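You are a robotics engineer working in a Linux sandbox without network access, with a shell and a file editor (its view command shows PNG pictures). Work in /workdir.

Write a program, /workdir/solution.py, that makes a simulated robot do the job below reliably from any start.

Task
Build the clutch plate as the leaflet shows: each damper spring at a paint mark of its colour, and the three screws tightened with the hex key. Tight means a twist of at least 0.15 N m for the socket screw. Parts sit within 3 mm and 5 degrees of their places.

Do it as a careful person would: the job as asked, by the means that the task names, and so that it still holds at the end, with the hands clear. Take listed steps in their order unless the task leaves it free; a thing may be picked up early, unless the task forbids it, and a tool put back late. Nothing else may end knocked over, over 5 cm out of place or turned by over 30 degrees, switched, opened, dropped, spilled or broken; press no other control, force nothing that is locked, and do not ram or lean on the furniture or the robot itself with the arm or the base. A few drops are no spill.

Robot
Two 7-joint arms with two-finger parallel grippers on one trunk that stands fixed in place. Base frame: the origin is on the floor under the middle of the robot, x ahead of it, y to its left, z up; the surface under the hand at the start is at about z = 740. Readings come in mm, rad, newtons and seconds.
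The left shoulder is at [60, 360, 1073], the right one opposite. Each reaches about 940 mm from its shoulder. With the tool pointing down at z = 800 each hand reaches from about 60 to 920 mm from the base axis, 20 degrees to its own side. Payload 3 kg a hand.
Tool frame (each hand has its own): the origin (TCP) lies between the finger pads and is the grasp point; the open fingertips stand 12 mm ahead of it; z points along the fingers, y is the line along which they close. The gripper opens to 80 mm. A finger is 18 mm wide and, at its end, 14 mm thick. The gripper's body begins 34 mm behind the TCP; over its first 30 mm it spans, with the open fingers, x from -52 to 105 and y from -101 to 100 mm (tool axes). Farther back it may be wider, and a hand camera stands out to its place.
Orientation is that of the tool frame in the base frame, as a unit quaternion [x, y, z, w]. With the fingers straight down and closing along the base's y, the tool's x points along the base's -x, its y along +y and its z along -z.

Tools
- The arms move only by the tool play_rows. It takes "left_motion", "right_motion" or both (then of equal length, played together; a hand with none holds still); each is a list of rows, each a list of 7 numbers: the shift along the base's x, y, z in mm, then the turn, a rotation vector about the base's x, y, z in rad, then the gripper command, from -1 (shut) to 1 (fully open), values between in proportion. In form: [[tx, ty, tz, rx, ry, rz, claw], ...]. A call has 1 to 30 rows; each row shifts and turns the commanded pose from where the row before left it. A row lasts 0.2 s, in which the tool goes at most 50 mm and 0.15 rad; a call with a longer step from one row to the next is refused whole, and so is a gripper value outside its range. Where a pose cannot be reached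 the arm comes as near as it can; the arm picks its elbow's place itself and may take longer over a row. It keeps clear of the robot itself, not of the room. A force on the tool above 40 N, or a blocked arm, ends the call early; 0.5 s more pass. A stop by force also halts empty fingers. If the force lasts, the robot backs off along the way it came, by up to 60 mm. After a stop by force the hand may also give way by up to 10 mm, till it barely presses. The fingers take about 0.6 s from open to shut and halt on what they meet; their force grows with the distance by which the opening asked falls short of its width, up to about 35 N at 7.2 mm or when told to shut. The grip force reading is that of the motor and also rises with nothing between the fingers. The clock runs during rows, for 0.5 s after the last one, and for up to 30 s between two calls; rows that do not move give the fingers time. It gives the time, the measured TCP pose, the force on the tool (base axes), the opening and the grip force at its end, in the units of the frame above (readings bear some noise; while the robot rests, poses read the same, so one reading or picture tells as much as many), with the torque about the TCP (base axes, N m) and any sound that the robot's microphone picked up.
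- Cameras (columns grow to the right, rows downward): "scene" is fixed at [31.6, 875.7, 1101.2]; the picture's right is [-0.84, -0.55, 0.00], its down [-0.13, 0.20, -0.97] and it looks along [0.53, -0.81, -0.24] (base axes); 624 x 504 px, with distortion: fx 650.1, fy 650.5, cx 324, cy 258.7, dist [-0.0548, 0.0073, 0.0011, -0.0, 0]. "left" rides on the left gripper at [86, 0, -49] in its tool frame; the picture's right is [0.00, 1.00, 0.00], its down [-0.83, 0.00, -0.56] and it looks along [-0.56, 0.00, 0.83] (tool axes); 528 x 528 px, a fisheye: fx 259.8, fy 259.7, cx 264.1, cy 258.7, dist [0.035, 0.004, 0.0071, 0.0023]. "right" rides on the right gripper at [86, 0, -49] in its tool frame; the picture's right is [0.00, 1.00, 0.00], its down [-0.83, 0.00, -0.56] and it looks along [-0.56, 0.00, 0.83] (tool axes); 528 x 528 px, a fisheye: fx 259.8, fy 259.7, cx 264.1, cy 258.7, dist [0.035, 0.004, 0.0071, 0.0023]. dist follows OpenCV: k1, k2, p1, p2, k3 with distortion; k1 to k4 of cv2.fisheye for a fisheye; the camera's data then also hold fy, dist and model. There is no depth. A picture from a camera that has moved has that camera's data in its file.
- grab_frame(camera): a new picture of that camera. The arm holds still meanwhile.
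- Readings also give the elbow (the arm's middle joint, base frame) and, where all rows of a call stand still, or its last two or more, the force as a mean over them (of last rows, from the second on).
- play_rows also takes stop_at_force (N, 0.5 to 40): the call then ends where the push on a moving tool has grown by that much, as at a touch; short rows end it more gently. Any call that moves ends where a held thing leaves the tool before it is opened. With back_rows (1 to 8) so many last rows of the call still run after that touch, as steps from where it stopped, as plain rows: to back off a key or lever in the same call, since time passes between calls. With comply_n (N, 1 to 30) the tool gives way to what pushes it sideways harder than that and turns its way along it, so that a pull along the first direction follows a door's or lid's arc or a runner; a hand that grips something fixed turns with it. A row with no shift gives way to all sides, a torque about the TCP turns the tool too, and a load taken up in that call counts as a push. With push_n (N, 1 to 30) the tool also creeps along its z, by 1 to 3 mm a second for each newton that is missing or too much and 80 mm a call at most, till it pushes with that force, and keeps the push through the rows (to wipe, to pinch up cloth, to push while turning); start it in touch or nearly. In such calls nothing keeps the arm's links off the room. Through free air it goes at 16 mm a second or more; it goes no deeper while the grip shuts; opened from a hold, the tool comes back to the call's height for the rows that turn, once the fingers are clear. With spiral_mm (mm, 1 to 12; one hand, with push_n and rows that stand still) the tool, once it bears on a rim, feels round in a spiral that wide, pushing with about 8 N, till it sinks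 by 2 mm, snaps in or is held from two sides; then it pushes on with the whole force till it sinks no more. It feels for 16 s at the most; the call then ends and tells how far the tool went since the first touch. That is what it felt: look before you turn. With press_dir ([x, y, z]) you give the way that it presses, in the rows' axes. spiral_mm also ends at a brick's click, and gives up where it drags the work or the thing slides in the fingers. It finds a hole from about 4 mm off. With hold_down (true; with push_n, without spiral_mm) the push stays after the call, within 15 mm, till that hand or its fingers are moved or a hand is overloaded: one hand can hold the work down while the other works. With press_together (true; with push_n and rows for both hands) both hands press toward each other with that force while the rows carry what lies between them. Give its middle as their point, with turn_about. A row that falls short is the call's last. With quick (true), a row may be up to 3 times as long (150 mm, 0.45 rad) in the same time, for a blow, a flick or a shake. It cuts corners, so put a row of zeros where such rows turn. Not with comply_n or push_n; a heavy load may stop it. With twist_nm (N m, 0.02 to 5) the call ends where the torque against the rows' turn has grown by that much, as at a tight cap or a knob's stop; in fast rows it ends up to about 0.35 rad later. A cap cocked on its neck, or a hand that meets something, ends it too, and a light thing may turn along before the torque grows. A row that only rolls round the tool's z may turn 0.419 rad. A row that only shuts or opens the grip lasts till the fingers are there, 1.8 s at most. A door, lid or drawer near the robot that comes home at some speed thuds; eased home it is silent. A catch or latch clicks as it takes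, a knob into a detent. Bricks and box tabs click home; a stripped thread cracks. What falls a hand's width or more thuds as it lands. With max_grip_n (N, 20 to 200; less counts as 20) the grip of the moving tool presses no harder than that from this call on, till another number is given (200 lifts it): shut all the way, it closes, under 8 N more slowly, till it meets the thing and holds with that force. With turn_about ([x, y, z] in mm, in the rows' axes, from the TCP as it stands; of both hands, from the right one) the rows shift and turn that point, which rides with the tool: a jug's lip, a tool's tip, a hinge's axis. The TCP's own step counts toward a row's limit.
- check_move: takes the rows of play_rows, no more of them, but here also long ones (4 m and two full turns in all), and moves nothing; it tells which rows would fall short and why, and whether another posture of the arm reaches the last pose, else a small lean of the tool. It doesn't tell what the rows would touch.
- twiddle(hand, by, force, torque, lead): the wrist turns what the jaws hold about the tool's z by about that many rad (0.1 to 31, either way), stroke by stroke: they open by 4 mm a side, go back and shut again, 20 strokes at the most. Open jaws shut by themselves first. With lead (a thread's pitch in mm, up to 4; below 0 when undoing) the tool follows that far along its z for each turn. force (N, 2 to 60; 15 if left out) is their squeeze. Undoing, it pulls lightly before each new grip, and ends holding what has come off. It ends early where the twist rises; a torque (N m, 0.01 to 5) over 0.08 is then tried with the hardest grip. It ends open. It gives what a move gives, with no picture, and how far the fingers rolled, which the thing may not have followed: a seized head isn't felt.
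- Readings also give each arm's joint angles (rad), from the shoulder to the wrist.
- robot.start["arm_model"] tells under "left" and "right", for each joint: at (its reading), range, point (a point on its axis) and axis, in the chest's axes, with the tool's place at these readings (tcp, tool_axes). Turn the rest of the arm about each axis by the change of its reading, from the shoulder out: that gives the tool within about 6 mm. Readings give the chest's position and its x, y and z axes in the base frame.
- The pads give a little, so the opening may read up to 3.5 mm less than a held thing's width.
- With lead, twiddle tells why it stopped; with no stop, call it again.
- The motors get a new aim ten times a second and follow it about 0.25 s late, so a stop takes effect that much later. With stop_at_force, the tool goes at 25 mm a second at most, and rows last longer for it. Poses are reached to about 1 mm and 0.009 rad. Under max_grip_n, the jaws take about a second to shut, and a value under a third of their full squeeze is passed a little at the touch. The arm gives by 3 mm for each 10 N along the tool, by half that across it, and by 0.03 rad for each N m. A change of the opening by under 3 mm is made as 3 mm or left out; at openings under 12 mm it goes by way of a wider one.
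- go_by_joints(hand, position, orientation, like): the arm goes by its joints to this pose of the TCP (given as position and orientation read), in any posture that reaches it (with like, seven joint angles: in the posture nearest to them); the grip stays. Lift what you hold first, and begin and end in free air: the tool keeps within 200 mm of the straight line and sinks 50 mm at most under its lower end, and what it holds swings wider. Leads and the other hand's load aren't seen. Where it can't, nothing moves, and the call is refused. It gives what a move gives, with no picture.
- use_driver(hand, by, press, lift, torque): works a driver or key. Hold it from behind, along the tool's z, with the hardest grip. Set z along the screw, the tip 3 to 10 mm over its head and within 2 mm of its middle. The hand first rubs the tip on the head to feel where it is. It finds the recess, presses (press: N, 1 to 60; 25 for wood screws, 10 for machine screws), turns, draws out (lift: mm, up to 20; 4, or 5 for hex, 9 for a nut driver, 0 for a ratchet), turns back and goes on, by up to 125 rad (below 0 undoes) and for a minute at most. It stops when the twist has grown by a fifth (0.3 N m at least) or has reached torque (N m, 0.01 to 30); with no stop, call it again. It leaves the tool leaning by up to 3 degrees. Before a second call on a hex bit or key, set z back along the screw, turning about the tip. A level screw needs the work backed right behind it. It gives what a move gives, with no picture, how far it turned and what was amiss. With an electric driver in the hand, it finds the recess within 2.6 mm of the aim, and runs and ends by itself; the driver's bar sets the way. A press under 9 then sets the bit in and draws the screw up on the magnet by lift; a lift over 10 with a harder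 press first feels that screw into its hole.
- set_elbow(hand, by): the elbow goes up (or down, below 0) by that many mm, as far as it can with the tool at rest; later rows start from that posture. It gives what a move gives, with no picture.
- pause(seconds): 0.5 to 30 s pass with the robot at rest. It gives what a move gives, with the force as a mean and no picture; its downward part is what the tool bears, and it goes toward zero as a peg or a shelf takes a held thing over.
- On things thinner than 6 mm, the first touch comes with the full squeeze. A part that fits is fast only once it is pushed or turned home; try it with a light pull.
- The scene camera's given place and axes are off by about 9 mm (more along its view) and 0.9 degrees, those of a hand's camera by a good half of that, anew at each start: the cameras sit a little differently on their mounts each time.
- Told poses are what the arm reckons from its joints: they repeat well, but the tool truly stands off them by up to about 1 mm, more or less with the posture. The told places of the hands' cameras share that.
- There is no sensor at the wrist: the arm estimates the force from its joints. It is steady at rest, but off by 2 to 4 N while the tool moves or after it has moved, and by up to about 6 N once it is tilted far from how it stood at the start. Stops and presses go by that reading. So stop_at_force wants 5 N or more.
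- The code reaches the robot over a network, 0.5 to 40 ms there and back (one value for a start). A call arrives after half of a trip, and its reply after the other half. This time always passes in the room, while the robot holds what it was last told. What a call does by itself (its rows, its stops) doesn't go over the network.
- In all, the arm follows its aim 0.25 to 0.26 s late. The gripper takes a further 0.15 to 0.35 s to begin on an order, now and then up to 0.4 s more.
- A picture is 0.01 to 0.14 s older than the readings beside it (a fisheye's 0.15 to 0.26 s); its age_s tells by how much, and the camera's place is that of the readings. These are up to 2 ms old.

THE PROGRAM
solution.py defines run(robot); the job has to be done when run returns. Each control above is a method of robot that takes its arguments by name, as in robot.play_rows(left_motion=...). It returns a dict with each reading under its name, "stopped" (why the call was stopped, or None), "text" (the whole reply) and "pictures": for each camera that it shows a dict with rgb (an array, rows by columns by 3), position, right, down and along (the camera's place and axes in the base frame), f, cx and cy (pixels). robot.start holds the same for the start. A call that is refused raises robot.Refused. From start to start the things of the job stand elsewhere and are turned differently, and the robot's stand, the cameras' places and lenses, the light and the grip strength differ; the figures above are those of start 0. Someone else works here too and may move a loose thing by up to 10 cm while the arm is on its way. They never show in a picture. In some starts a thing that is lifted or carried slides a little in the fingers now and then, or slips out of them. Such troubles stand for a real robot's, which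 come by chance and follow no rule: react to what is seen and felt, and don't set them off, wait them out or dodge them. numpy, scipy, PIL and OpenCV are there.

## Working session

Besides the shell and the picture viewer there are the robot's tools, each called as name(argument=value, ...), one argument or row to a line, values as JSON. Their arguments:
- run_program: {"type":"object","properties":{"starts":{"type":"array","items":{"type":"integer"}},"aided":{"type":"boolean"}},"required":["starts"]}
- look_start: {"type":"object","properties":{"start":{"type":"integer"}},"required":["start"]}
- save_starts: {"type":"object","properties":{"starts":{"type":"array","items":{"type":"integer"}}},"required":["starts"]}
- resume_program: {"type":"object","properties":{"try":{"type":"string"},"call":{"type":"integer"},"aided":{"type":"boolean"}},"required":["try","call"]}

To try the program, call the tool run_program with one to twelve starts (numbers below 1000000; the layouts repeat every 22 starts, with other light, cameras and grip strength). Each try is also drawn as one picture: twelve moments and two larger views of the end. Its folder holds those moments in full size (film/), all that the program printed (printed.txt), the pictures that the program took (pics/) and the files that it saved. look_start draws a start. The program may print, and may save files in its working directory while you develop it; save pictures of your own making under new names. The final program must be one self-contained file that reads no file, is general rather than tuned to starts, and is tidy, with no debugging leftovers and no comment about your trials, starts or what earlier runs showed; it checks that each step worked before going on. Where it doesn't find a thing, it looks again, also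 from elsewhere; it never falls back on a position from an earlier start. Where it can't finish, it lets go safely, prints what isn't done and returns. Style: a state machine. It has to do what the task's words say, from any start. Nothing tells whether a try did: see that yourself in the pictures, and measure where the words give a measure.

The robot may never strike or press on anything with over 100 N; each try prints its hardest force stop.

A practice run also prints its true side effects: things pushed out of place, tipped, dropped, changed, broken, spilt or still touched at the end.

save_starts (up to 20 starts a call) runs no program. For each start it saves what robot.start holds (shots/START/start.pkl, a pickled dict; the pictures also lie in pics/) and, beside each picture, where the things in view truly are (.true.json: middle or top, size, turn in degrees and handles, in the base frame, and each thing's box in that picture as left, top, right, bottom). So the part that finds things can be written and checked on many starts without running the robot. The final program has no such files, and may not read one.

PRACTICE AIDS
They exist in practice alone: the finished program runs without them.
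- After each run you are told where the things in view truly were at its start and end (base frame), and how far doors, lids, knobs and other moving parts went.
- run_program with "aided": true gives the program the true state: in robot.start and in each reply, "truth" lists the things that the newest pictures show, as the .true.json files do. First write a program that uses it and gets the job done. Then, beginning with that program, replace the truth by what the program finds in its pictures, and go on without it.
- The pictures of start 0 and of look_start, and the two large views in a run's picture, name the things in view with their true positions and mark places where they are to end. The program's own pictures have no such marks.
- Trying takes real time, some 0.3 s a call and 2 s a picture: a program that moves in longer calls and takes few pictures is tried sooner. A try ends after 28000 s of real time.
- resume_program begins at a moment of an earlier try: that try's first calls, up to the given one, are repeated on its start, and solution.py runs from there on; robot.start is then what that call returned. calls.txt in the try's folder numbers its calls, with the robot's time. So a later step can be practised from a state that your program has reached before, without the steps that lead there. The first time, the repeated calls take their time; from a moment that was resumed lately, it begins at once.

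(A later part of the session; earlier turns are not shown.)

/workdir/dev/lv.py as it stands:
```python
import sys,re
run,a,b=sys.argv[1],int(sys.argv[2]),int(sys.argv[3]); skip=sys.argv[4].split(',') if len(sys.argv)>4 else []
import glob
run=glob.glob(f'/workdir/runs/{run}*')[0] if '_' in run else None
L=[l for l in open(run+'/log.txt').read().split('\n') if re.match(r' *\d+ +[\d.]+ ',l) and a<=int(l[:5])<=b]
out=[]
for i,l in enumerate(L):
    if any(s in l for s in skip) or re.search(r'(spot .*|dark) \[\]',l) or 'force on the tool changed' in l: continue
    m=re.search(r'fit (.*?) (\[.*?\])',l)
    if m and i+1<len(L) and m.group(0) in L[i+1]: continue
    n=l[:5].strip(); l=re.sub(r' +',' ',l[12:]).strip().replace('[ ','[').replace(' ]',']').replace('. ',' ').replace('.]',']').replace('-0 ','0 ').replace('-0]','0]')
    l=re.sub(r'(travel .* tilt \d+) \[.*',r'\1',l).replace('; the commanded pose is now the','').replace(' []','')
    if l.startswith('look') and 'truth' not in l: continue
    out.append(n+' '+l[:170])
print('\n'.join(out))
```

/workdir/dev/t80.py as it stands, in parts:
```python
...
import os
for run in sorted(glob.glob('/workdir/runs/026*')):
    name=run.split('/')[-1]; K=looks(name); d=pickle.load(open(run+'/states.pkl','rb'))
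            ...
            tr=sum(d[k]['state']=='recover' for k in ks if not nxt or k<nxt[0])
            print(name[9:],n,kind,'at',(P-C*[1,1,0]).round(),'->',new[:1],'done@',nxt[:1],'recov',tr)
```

run_program(
  starts=[220,221,222,224,226,227,230,232,235,237,238,241],
  aided=true,
)

```text
start 220: the program ran to its end; ended at 1273 s after 949 calls; force stops 0; side effects: none; picture: runs/028_start220/film.png
truly, at the start (base frame, mm): splined hub middle [607.0, 332.0, 768.0], turned -90.0 degrees; damper cover middle [611.0, -266.0, 759.0], turned -179.0 degrees; friction washer middle [473.0, -120.0, 761.0], turned -90.0 degrees; friction washer middle [473.0, -270.0, 761.0], turned -90.0 degrees; blue preload ring middle [473.0, -195.0, 761.0], turned -90.0 degrees; red damper spring middle [560.0, 445.0, 762.0], turned -109.0 degrees; yellow damper spring middle [421.0, 405.0, 762.0], turned -90.0 degrees; red damper spring middle [472.0, 310.0, 762.0], turned -180.0 degrees; yellow damper spring middle [421.0, 337.0, 762.0], turned -90.0 degrees; red damper spring middle [483.0, 269.0, 762.0], turned -90.0 degrees; yellow damper spring middle [421.0, 269.0, 762.0], turned -90.0 degrees; socket screw middle [359.0, -36.0, 750.0], turned 148.0 degrees; socket screw middle [405.0, -158.0, 763.0], turned -90.0 degrees; socket screw middle [357.0, -198.0, 750.0], turned -165.0 degrees; long hex key middle [403.0, -280.0, 810.0], turned -90.0 degrees; lined clutch disc middle [547.0, 70.0, 788.0], turned -90.0 degrees
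truly, at the end (base frame, mm): splined hub middle [547.0, 69.0, 797.0], turned 30.0 degrees; damper cover middle [582.0, -220.0, 759.0], turned -29.0 degrees; friction washer middle [547.0, 69.0, 788.0], turned 122.0 degrees; blue preload ring middle [547.0, 69.0, 791.0], turned -115.0 degrees; red damper spring middle [547.0, 18.0, 784.0], turned 0.0 degrees; yellow damper spring middle [502.0, 44.0, 784.0], turned -60.0 degrees; red damper spring middle [592.0, 96.0, 784.0], turned -60.0 degrees; yellow damper spring middle [547.0, 121.0, 790.0], turned -178.0 degrees; red damper spring middle [502.0, 96.0, 784.0], turned -120.0 degrees; yellow damper spring middle [592.0, 44.0, 784.0], turned -120.0 degrees; socket screw middle [359.0, -36.0, 750.0], turned 148.0 degrees; socket screw middle [405.0, -158.0, 763.0], turned -90.0 degrees; socket screw middle [357.0, -198.0, 750.0], turned -165.0 degrees
skipped yellow spring 508
Not in place: cover, screw, screw, screw, hex key. Screws put in but not tightened: 0
t=1273 real=4171 ['72:the hub is not where it was seen', '414:the yellow spring does not sit rightly', '432:the yellow spring does not sit rightly', '454:the jaws did not close rightly on the yellow sprin', '508:no yellow spring is within reach']

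start 221: the program ran to its end; ended at 1906 s after 1184 calls; force stops 0; side effects: none; picture: runs/028_start221/film.png
truly, at the start (base frame, mm): splined hub middle [515.0, 295.0, 768.0], turned 149.0 degrees; damper cover middle [507.0, -338.0, 759.0], turned -90.0 degrees; friction washer middle [373.0, -270.0, 761.0], turned -90.0 degrees; friction washer middle [373.0, -420.0, 761.0], turned -90.0 degrees; blue preload ring middle [373.0, -345.0, 761.0], turned -90.0 degrees; red damper spring middle [364.0, 219.0, 762.0], turned -13.0 degrees; yellow damper spring middle [313.0, 293.0, 762.0], turned 134.0 degrees; red damper spring middle [383.0, 187.0, 762.0], turned -90.0 degrees; yellow damper spring middle [321.0, 187.0, 762.0], turned -90.0 degrees; red damper spring middle [500.0, 150.0, 762.0], turned -157.0 degrees; yellow damper spring middle [321.0, 119.0, 762.0], turned -90.0 degrees; socket screw middle [305.0, -260.0, 763.0], turned -90.0 degrees; socket screw middle [252.0, -313.0, 746.0], turned -57.0 degrees; socket screw middle [305.0, -356.0, 763.0], turned -90.0 degrees; lined clutch disc middle [447.0, -80.0, 788.0], turned -90.0 degrees; clutch job board middle [435.0, -80.0, 761.0], turned -90.0 degrees
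truly, at the end (base frame, mm): splined hub middle [447.0, -80.0, 797.0], turned 30.0 degrees; damper cover middle [447.0, -80.0, 799.0], turned 30.0 degrees; red damper spring middle [447.0, -132.0, 784.0], turned 0.0 degrees; yellow damper spring middle [447.0, -28.0, 784.0], turned -180.0 degrees; red damper spring middle [403.0, -54.0, 784.0], turned 60.0 degrees; yellow damper spring middle [403.0, -106.0, 784.0], turned 121.0 degrees; red damper spring middle [492.0, -54.0, 784.0], turned 120.0 degrees; yellow damper spring middle [493.0, -106.0, 784.0], turned -120.0 degrees; socket screw middle [434.0, -130.0, 799.0], turned -137.0 degrees; socket screw middle [410.0, 13.0, 790.0], turned -22.0 degrees; socket screw middle [482.0, -141.0, 800.0], turned -30.0 degrees
skipped friction washer 546
skipped screw 985
skipped screw 1182
t=1906 real=4628 ['321:the yellow spring is not where it was seen', '440:no friction washer is within reach', '455:the friction washer cannot be grasped there', '505:no friction washer is within reach', '546:no friction washer is within reach']

start 222: the program ran to its end; ended at 1193 s after 871 calls; force stops 0; side effects: none; picture: runs/028_start222/film.png
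truly, at the start (base frame, mm): splined hub middle [794.0, 338.0, 768.0], turned -76.0 degrees; damper cover middle [807.0, -288.0, 759.0], turned -90.0 degrees; friction washer middle [673.0, -220.0, 761.0], turned -90.0 degrees; friction washer middle [673.0, -370.0, 761.0], turned -90.0 degrees; blue preload ring middle [673.0, -295.0, 761.0], turned -90.0 degrees; red damper spring middle [662.0, 347.0, 762.0], turned 120.0 degrees; yellow damper spring middle [661.0, 285.0, 762.0], turned -72.0 degrees; red damper spring middle [683.0, 237.0, 762.0], turned -90.0 degrees; yellow damper spring middle [588.0, 220.0, 762.0], turned 111.0 degrees; red damper spring middle [683.0, 169.0, 762.0], turned -90.0 degrees; yellow damper spring middle [621.0, 169.0, 762.0], turned -90.0 degrees; socket screw middle [605.0, -210.0, 763.0], turned -90.0 degrees; socket screw middle [605.0, -258.0, 763.0], turned -90.0 degrees; socket screw middle [552.0, -286.0, 746.0], turned -124.0 degrees; long hex key middle [603.0, -380.0, 810.0], turned -90.0 degrees; lined clutch disc middle [747.0, -30.0, 788.0], turned -90.0 degrees
truly, at the end (base frame, mm): splined hub middle [772.0, -28.0, 797.0], turned 136.0 degrees; damper cover middle [813.0, -285.0, 759.0], turned -87.0 degrees; friction washer middle [750.0, -32.0, 810.0], turned 158.0 degrees; blue preload ring middle [673.0, -295.0, 761.0], turned -90.0 degrees; red damper spring middle [736.0, 8.0, 784.0], turned 46.0 degrees; yellow damper spring middle [785.0, 22.0, 784.0], turned -14.0 degrees; red damper spring middle [822.0, -14.0, 784.0], turned -74.0 degrees; yellow damper spring middle [588.0, 220.0, 762.0], turned 111.0 degrees; red damper spring middle [759.0, -79.0, 784.0], turned 165.0 degrees; yellow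 damper spring middle [804.0, -112.0, 790.0], turned -132.0 degrees; socket screw middle [605.0, -210.0, 763.0], turned -90.0 degrees; socket screw middle [605.0, -258.0, 763.0], turned -90.0 degrees; socket screw middle [552.0, -286.0, 746.0], turned -124.0 degrees
skipped yellow spring 474
skipped yellow spring 566
skipped yellow spring 753
Not in place: friction washer, preload ring, cover, screw, screw, screw, hex key. Screws put in but not tightened: 0
t=1192 real=3434 ['135:the red spring is not where it was seen', '225:the left arm did not get to its place', '407:the yellow spring does not sit rightly', '430:the jaws did not close rightly on the yellow sprin', '452:the jaws did not close rightly on the yellow sprin']

start 224: the program ran to its end; ended at 2227 s after 1620 calls; force stops 0; side effects: none; picture: runs/028_start224/film.png
truly, at the start (base frame, mm): splined hub middle [561.0, 420.0, 768.0], turned 177.0 degrees; damper cover middle [557.0, -188.0, 759.0], turned -90.0 degrees; friction washer middle [423.0, -120.0, 761.0], turned -90.0 degrees; friction washer middle [423.0, -270.0, 761.0], turned -90.0 degrees; blue preload ring middle [423.0, -195.0, 761.0], turned -90.0 degrees; red damper spring middle [476.0, 429.0, 762.0], turned -85.0 degrees; yellow damper spring middle [387.0, 453.0, 762.0], turned -62.0 degrees; red damper spring middle [433.0, 337.0, 762.0], turned -90.0 degrees; yellow damper spring middle [399.0, 391.0, 762.0], turned -48.0 degrees; red damper spring middle [525.0, 247.0, 762.0], turned -44.0 degrees; yellow damper spring middle [371.0, 269.0, 762.0], turned -90.0 degrees; socket screw middle [355.0, -110.0, 763.0], turned -90.0 degrees; socket screw middle [372.0, -149.0, 758.0], turned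 21.0 degrees; socket screw middle [336.0, -210.0, 758.0], turned 145.0 degrees; long hex key middle [353.0, -280.0, 810.0], turned -90.0 degrees; lined clutch disc middle [497.0, 70.0, 788.0], turned -90.0 degrees
truly, at the end (base frame, mm): splined hub middle [497.0, 70.0, 797.0], turned 30.0 degrees; damper cover middle [497.0, 70.0, 799.0], turned -90.0 degrees; red damper spring middle [543.0, 96.0, 784.0], turned -60.0 degrees; yellow damper spring middle [542.0, 44.0, 784.0], turned -120.0 degrees; red damper spring middle [497.0, 19.0, 784.0], turned -180.0 degrees; yellow damper spring middle [452.0, 44.0, 784.0], turned -60.0 degrees; red damper spring middle [452.0, 96.0, 784.0], turned 60.0 degrees; yellow damper spring middle [497.0, 122.0, 784.0], turned 180.0 degrees; socket screw middle [532.0, 131.0, 800.0], turned 68.0 degrees; socket screw middle [532.0, 10.0, 800.0], turned -59.0 degrees; socket screw middle [418.0, 26.0, 784.0], turned -44.0 degrees
skipped screw 1619
t=2227 real=5462 ['493:no friction washer is within reach', '1007:what was sighted is no screw', '1289:no screw is within reach', '1365:no screw is within reach', '1452:no screw is within reach']

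start 226: the program ran to its end; ended at 1539 s after 1132 calls; force stops 0; side effects: none; picture: runs/028_start226/film.png
truly, at the start (base frame, mm): splined hub middle [757.0, 182.0, 768.0], turned -90.0 degrees; damper cover middle [783.0, -423.0, 759.0], turned 99.0 degrees; friction washer middle [623.0, -270.0, 761.0], turned -90.0 degrees; friction washer middle [623.0, -420.0, 761.0], turned -90.0 degrees; blue preload ring middle [623.0, -345.0, 761.0], turned -90.0 degrees; red damper spring middle [708.0, 404.0, 750.0], turned -1.0 degrees; yellow damper spring middle [590.0, 294.0, 762.0], turned -129.0 degrees; red damper spring middle [633.0, 187.0, 762.0], turned -90.0 degrees; yellow damper spring middle [571.0, 187.0, 762.0], turned -90.0 degrees; red damper spring middle [633.0, 119.0, 762.0], turned -90.0 degrees; yellow damper spring middle [571.0, 119.0, 762.0], turned -90.0 degrees; socket screw middle [526.0, -259.0, 758.0], turned -15.0 degrees; socket screw middle [555.0, -308.0, 763.0], turned -90.0 degrees; socket screw middle [555.0, -356.0, 763.0], turned -90.0 degrees; long hex key middle [553.0, -430.0, 810.0], turned -90.0 degrees; lined clutch disc middle [697.0, -80.0, 788.0], turned -90.0 degrees
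truly, at the end (base frame, mm): splined hub middle [697.0, -80.0, 797.0], turned 150.0 degrees; damper cover middle [698.0, -79.0, 799.0], turned 30.0 degrees; red damper spring middle [742.0, -54.0, 784.0], turned 120.0 degrees; yellow damper spring middle [742.0, -106.0, 784.0], turned 60.0 degrees; red damper spring middle [879.0, 7.0, 750.0], turned -72.0 degrees; yellow damper spring middle [652.0, -106.0, 784.0], turned -59.0 degrees; red damper spring middle [652.0, -54.0, 784.0], turned 60.0 degrees; yellow damper spring middle [697.0, -28.0, 784.0], turned -180.0 degrees; socket screw middle [733.0, -370.0, 758.0], turned 87.0 degrees; socket screw middle [627.0, -80.0, 800.0], turned 78.0 degrees; socket screw middle [722.0, -163.0, 788.0], turned 20.0 degrees
skipped red spring 327
skipped screw 895
skipped screw 1130
t=1539 real=3621 ['206:no red spring is within reach', '237:no red spring is within reach', '271:no red spring is within reach', '293:no red spring is within reach', '327:no red spring is within reach']

start 227: the program ran to its end; ended at 1739 s after 1248 calls; force stops 0; side effects: none; picture: runs/028_start227/film.png
truly, at the start (base frame, mm): splined hub middle [609.0, 405.0, 768.0], turned -93.0 degrees; damper cover middle [610.0, -269.0, 759.0], turned 94.0 degrees; friction washer middle [423.0, -120.0, 761.0], turned -90.0 degrees; friction washer middle [423.0, -270.0, 761.0], turned -90.0 degrees; blue preload ring middle [423.0, -195.0, 761.0], turned -90.0 degrees; red damper spring middle [460.0, 437.0, 762.0], turned -126.0 degrees; yellow damper spring middle [339.0, 389.0, 762.0], turned -31.0 degrees; red damper spring middle [500.0, 288.0, 762.0], turned -54.0 degrees; yellow damper spring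 middle [326.0, 316.0, 762.0], turned 159.0 degrees; red damper spring middle [433.0, 269.0, 762.0], turned -90.0 degrees; yellow damper spring middle [371.0, 269.0, 762.0], turned -90.0 degrees; socket screw middle [318.0, -88.0, 750.0], turned 166.0 degrees; socket screw middle [355.0, -158.0, 763.0], turned -90.0 degrees; clutch plate leaflet middle [788.0, 89.0, 873.0], turned -82.0 degrees; lined clutch disc middle [497.0, 70.0, 788.0], turned -90.0 degrees; clutch job board middle [485.0, 70.0, 761.0], turned -90.0 degrees
truly, at the end (base frame, mm): splined hub middle [497.0, 70.0, 797.0], turned 150.0 degrees; damper cover middle [497.0, 70.0, 799.0], turned 150.0 degrees; red damper spring middle [543.0, 96.0, 784.0], turned -60.0 degrees; yellow damper spring middle [452.0, 44.0, 784.0], turned -60.0 degrees; red damper spring middle [497.0, 18.0, 784.0], turned 180.0 degrees; yellow damper spring middle [543.0, 45.0, 784.0], turned 60.0 degrees; red damper spring middle [452.0, 96.0, 784.0], turned 60.0 degrees; yellow damper spring middle [498.0, 122.0, 784.0], turned 180.0 degrees; socket screw middle [532.0, 10.0, 800.0], turned 147.0 degrees; socket screw middle [519.0, -3.0, 805.0], turned -36.0 degrees; socket screw middle [447.0, -15.0, 790.0], turned 9.0 degrees
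skipped screw 980
skipped screw 1247
t=1739 real=4217 ['227:the yellow spring is not where it was seen', '824:no screw is within reach', '876:no screw is within reach', '928:no screw is within reach', '980:no screw is within reach']

start 230: the program ran to its end; ended at 1891 s after 1364 calls; force stops 0; side effects: none; picture: runs/028_start230/film.png
truly, at the start (base frame, mm): splined hub middle [557.0, 182.0, 768.0], turned -90.0 degrees; damper cover middle [610.0, -410.0, 759.0], turned -77.0 degrees; friction washer middle [423.0, -270.0, 761.0], turned -90.0 degrees; friction washer middle [423.0, -420.0, 761.0], turned -90.0 degrees; blue preload ring middle [423.0, -345.0, 761.0], turned -90.0 degrees; red damper spring middle [514.0, 292.0, 762.0], turned 72.0 degrees; yellow damper spring middle [405.0, 319.0, 762.0], turned 164.0 degrees; red damper spring middle [427.0, 214.0, 762.0], turned 159.0 degrees; yellow damper spring middle [371.0, 187.0, 762.0], turned -90.0 degrees; red damper spring middle [433.0, 119.0, 762.0], turned -90.0 degrees; yellow damper spring middle [371.0, 119.0, 762.0], turned -90.0 degrees; socket screw middle [314.0, -208.0, 750.0], turned 135.0 degrees; socket screw middle [316.0, -267.0, 746.0], turned -177.0 degrees; socket screw middle [355.0, -356.0, 763.0], turned -90.0 degrees; long hex key middle [353.0, -430.0, 810.0], turned -90.0 degrees; lined clutch disc middle [497.0, -80.0, 788.0], turned -90.0 degrees
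truly, at the end (base frame, mm): splined hub middle [497.0, -80.0, 797.0], turned -90.0 degrees; damper cover middle [497.0, -79.0, 799.0], turned 30.0 degrees; red damper spring middle [452.0, -54.0, 784.0], turned 59.0 degrees; yellow damper spring middle [497.0, -28.0, 784.0], turned 180.0 degrees; red damper spring middle [542.0, -54.0, 784.0], turned 120.0 degrees; yellow damper spring middle [542.0, -106.0, 784.0], turned -120.0 degrees; red damper spring middle [497.0, -132.0, 784.0], turned 0.0 degrees; yellow damper spring middle [452.0, -106.0, 784.0], turned 120.0 degrees; socket screw middle [489.0, -49.0, 805.0], turned -43.0 degrees; socket screw middle [532.0, -19.0, 800.0], turned 71.0 degrees; socket screw middle [504.0, -169.0, 785.0], turned -50.0 degrees
skipped screw 1060
skipped screw 1363
t=1891 real=4509 ['455:no friction washer is within reach', '872:no screw is within reach', '933:no screw is within reach', '994:no screw is within reach', '1060:no screw is within reach']

start 232: the program ran to its end; ended at 1870 s after 1399 calls; force stops 0; side effects: none; picture: runs/028_start232/film.png
truly, at the start (base frame, mm): splined hub middle [557.0, 332.0, 768.0], turned -90.0 degrees; damper cover middle [557.0, -188.0, 759.0], turned -90.0 degrees; friction washer middle [423.0, -120.0, 761.0], turned -90.0 degrees; friction washer middle [423.0, -270.0, 761.0], turned -90.0 degrees; blue preload ring middle [423.0, -195.0, 761.0], turned -90.0 degrees; red damper spring middle [583.0, 542.0, 750.0], turned 144.0 degrees; yellow damper spring middle [375.0, 443.0, 762.0], turned -90.0 degrees; red damper spring middle [410.0, 369.0, 762.0], turned 6.0 degrees; yellow damper spring middle [371.0, 337.0, 762.0], turned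 -90.0 degrees; red damper spring middle [433.0, 269.0, 762.0], turned -90.0 degrees; yellow damper spring middle [371.0, 269.0, 762.0], turned -90.0 degrees; socket screw middle [355.0, -110.0, 763.0], turned -90.0 degrees; socket screw middle [355.0, -158.0, 763.0], turned -90.0 degrees; socket screw middle [312.0, -213.0, 750.0], turned -169.0 degrees; clutch plate leaflet middle [804.0, 53.0, 873.0], turned -98.0 degrees; lined clutch disc middle [497.0, 70.0, 788.0], turned -90.0 degrees
truly, at the end (base frame, mm): splined hub middle [497.0, 70.0, 797.0], turned 150.0 degrees; damper cover middle [497.0, 70.0, 799.0], turned 150.0 degrees; red damper spring middle [497.0, 18.0, 784.0], turned 180.0 degrees; yellow damper spring middle [691.0, 129.0, 750.0], turned -54.0 degrees; red damper spring middle [452.0, 96.0, 784.0], turned 60.0 degrees; yellow damper spring middle [542.0, 44.0, 784.0], turned -120.0 degrees; red damper spring middle [542.0, 96.0, 784.0], turned -61.0 degrees; yellow damper spring middle [452.0, 43.0, 784.0], turned -60.0 degrees; socket screw middle [532.0, 9.0, 800.0], turned 29.0 degrees; socket screw middle [532.0, 131.0, 800.0], turned -76.0 degrees
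skipped yellow spring 539
skipped screw 1398
t=1870 real=4497 ['75:the hub is not where it was seen', '364:no yellow spring is within reach', '405:no yellow spring is within reach', '458:no yellow spring is within reach', '498:no yellow spring is within reach']

start 235: the program ran to its end; ended at 1320 s after 995 calls; force stops 0; side effects: none; picture: runs/028_start235/film.png
truly, at the start (base frame, mm): splined hub middle [557.0, 282.0, 768.0], turned -90.0 degrees; damper cover middle [557.0, -238.0, 759.0], turned -90.0 degrees; friction washer middle [423.0, -170.0, 761.0], turned -90.0 degrees; friction washer middle [423.0, -320.0, 761.0], turned -90.0 degrees; blue preload ring middle [423.0, -245.0, 761.0], turned -90.0 degrees; red damper spring middle [537.0, 405.0, 762.0], turned -38.0 degrees; yellow damper spring middle [366.0, 409.0, 762.0], turned 81.0 degrees; red damper spring middle [433.0, 287.0, 762.0], turned -90.0 degrees; yellow damper spring middle [407.0, 352.0, 762.0], turned -62.0 degrees; red damper spring middle [433.0, 219.0, 762.0], turned -90.0 degrees; yellow damper spring middle [371.0, 219.0, 762.0], turned -90.0 degrees; socket screw middle [310.0, -144.0, 750.0], turned 140.0 degrees; socket screw middle [355.0, -208.0, 763.0], turned -90.0 degrees; socket screw middle [355.0, -256.0, 763.0], turned -90.0 degrees; clutch plate leaflet middle [784.0, -30.0, 873.0], turned -95.0 degrees; lined clutch disc middle [497.0, 20.0, 788.0], turned -90.0 degrees
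truly, at the end (base frame, mm): splined hub middle [497.0, 20.0, 797.0], turned 150.0 degrees; damper cover middle [498.0, 20.0, 799.0], turned -90.0 degrees; red damper spring middle [497.0, -32.0, 784.0], turned 0.0 degrees; yellow damper spring middle [497.0, 72.0, 784.0], turned 0.0 degrees; red damper spring middle [452.0, 46.0, 784.0], turned -120.0 degrees; yellow damper spring middle [452.0, -6.0, 784.0], turned 120.0 degrees; red damper spring middle [542.0, 46.0, 784.0], turned 120.0 degrees; yellow damper spring middle [542.0, -6.0, 784.0], turned -120.0 degrees; socket screw middle [532.0, 81.0, 800.0], turned -145.0 degrees
skipped screw 994
t=1320 real=3561 ['74:the hub is not where it was seen', '814:no screw is within reach', '875:no screw is within reach', '936:no screw is within reach', '994:no screw is within reach']

start 237: the program ran to its end; ended at 1308 s after 347 calls; force stops 0; side effects: none; picture: runs/028_start237/film.png
truly, at the start (base frame, mm): splined hub middle [631.0, 396.0, 768.0], turned -154.0 degrees; damper cover middle [616.0, -212.0, 759.0], turned -88.0 degrees; friction washer middle [473.0, -120.0, 761.0], turned -90.0 degrees; friction washer middle [473.0, -270.0, 761.0], turned -90.0 degrees; blue preload ring middle [473.0, -195.0, 761.0], turned -90.0 degrees; red damper spring middle [494.0, 437.0, 762.0], turned 158.0 degrees; yellow damper spring middle [421.0, 405.0, 762.0], turned -90.0 degrees; red damper spring middle [483.0, 337.0, 762.0], turned -90.0 degrees; yellow damper spring middle [421.0, 337.0, 762.0], turned -90.0 degrees; red damper spring middle [601.0, 246.0, 762.0], turned 134.0 degrees; yellow damper spring middle [421.0, 269.0, 762.0], turned -90.0 degrees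; socket screw middle [364.0, -122.0, 746.0], turned -127.0 degrees; socket screw middle [405.0, -158.0, 763.0], turned -90.0 degrees; socket screw middle [405.0, -206.0, 763.0], turned -90.0 degrees; long hex key middle [403.0, -280.0, 810.0], turned -90.0 degrees; clutch plate leaflet middle [849.0, 29.0, 873.0], turned -81.0 degrees
truly, at the end (base frame, mm): splined hub middle [680.0, 263.0, 779.0], turned 132.0 degrees; damper cover middle [688.0, -199.0, 759.0], turned -95.0 degrees; friction washer middle [546.0, 70.0, 779.0], turned -50.0 degrees; friction washer middle [467.0, -270.0, 761.0], turned -90.0 degrees; blue preload ring middle [468.0, -195.0, 761.0], turned -90.0 degrees; red damper spring middle [494.0, 437.0, 762.0], turned 158.0 degrees; yellow damper spring middle [421.0, 405.0, 762.0], turned -90.0 degrees; red damper spring middle [483.0, 337.0, 762.0], turned -90.0 degrees; yellow damper spring middle [421.0, 337.0, 762.0], turned -90.0 degrees; red damper spring middle [644.0, 289.0, 762.0], turned 134.0 degrees; yellow damper spring middle [420.0, 269.0, 762.0], turned -90.0 degrees; socket screw middle [357.0, -123.0, 746.0], turned -135.0 degrees; socket screw middle [400.0, -158.0, 763.0], turned -90.0 degrees; socket screw middle [400.0, -206.0, 763.0], turned -90.0 degrees
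Not in place: hub, red spring, red spring, red spring, yellow spring, yellow spring, yellow spring, friction washer, preload ring, cover, screw, screw, screw, hex key. Screws put in but not tightened: 0
t=1308 real=3306 ['128:the hub is no longer rightly in the jaws', '175:no hub is within reach', '232:no hub is within reach', '289:no hub is within reach', '346:no hub is within reach']

start 238: the program ran to its end; ended at 1405 s after 1017 calls; force stops 0; side effects: none; picture: runs/028_start238/film.png
truly, at the start (base frame, mm): splined hub middle [708.0, 329.0, 768.0], turned -173.0 degrees; damper cover middle [678.0, -333.0, 759.0], turned -132.0 degrees; friction washer middle [523.0, -170.0, 761.0], turned -90.0 degrees; friction washer middle [523.0, -320.0, 761.0], turned -90.0 degrees; blue preload ring middle [523.0, -245.0, 761.0], turned -90.0 degrees; red damper spring middle [538.0, 419.0, 762.0], turned 37.0 degrees; yellow damper spring middle [459.0, 469.0, 750.0], turned -179.0 degrees; red damper spring middle [542.0, 311.0, 762.0], turned 4.0 degrees; yellow damper spring middle [426.0, 308.0, 762.0], turned 170.0 degrees; red damper spring middle [533.0, 219.0, 762.0], turned -90.0 degrees; yellow damper spring middle [471.0, 219.0, 762.0], turned -90.0 degrees; socket screw middle [429.0, -151.0, 758.0], turned -7.0 degrees; socket screw middle [455.0, -208.0, 763.0], turned -90.0 degrees; socket screw middle [455.0, -256.0, 763.0], turned -90.0 degrees; long hex key middle [453.0, -330.0, 810.0], turned -90.0 degrees; lined clutch disc middle [597.0, 20.0, 788.0], turned -90.0 degrees
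truly, at the end (base frame, mm): splined hub middle [597.0, 20.0, 797.0], turned 30.0 degrees; damper cover middle [597.0, 21.0, 799.0], turned -90.0 degrees; red damper spring middle [642.0, 47.0, 784.0], turned 120.0 degrees; yellow damper spring middle [597.0, 72.0, 784.0], turned -180.0 degrees; red damper spring middle [552.0, 46.0, 784.0], turned -120.0 degrees; yellow damper spring middle [643.0, -6.0, 784.0], turned -120.0 degrees; red damper spring middle [597.0, -32.0, 784.0], turned -180.0 degrees; yellow damper spring middle [553.0, -6.0, 784.0], turned -60.0 degrees; socket screw middle [632.0, -40.0, 800.0], turned -105.0 degrees; socket screw middle [568.0, -73.0, 790.0], turned 69.0 degrees; socket screw middle [527.0, 20.0, 800.0], turned -102.0 degrees
skipped screw 1016
t=1405 real=3624 ['354:the yellow spring is not where it was seen', '469:no friction washer is within reach', '820:no screw is within reach', '875:no screw is within reach', '926:no screw is within reach']

start 241: the program ran to its end; ended at 1575 s after 1199 calls; force stops 0; side effects: none; picture: runs/028_start241/film.png
truly, at the start (base frame, mm): splined hub middle [631.0, 325.0, 768.0], turned 154.0 degrees; damper cover middle [617.0, -344.0, 759.0], turned 92.0 degrees; friction washer middle [473.0, -220.0, 761.0], turned -90.0 degrees; friction washer middle [473.0, -370.0, 761.0], turned -90.0 degrees; blue preload ring middle [473.0, -295.0, 761.0], turned -90.0 degrees; red damper spring middle [470.0, 266.0, 762.0], turned 4.0 degrees; yellow damper spring middle [363.0, 289.0, 757.0], turned 179.0 degrees; red damper spring middle [483.0, 237.0, 762.0], turned -89.0 degrees; yellow damper spring middle [394.0, 219.0, 762.0], turned 142.0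 degrees; red damper spring middle [596.0, 158.0, 762.0], turned -73.0 degrees; yellow damper spring middle [421.0, 169.0, 762.0], turned -90.0 degrees; socket screw middle [358.0, -211.0, 750.0], turned -159.0 degrees; socket screw middle [405.0, -258.0, 763.0], turned -90.0 degrees; socket screw middle [405.0, -306.0, 763.0], turned -90.0 degrees; lined clutch disc middle [547.0, -30.0, 788.0], turned -90.0 degrees; clutch job board middle [535.0, -30.0, 761.0], turned -90.0 degrees
truly, at the end (base frame, mm): splined hub middle [547.0, -29.0, 797.0], turned 30.0 degrees; damper cover middle [547.0, -29.0, 799.0], turned 150.0 degrees; red damper spring middle [502.0, -3.0, 784.0], turned 60.0 degrees; yellow damper spring middle [592.0, -55.0, 784.0], turned -120.0 degrees; red damper spring middle [547.0, -82.0, 784.0], turned 180.0 degrees; yellow damper spring middle [547.0, 22.0, 784.0], turned -180.0 degrees; red damper spring middle [592.0, -3.0, 784.0], turned -60.0 degrees; yellow damper spring middle [502.0, -55.0, 784.0], turned 120.0 degrees; socket screw middle [582.0, 31.0, 800.0], turned 51.0 degrees; socket screw middle [530.0, -98.0, 800.0], turned -19.0 degrees; socket screw middle [582.0, -91.0, 800.0], turned -113.0 degrees
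skipped screw 1198
t=1575 real=4006 ['162:the red spring does not sit rightly', '617:no preload ring is within reach', '995:no screw is within reach', '1039:no screw is within reach', '1092:no screw is within reach']
```

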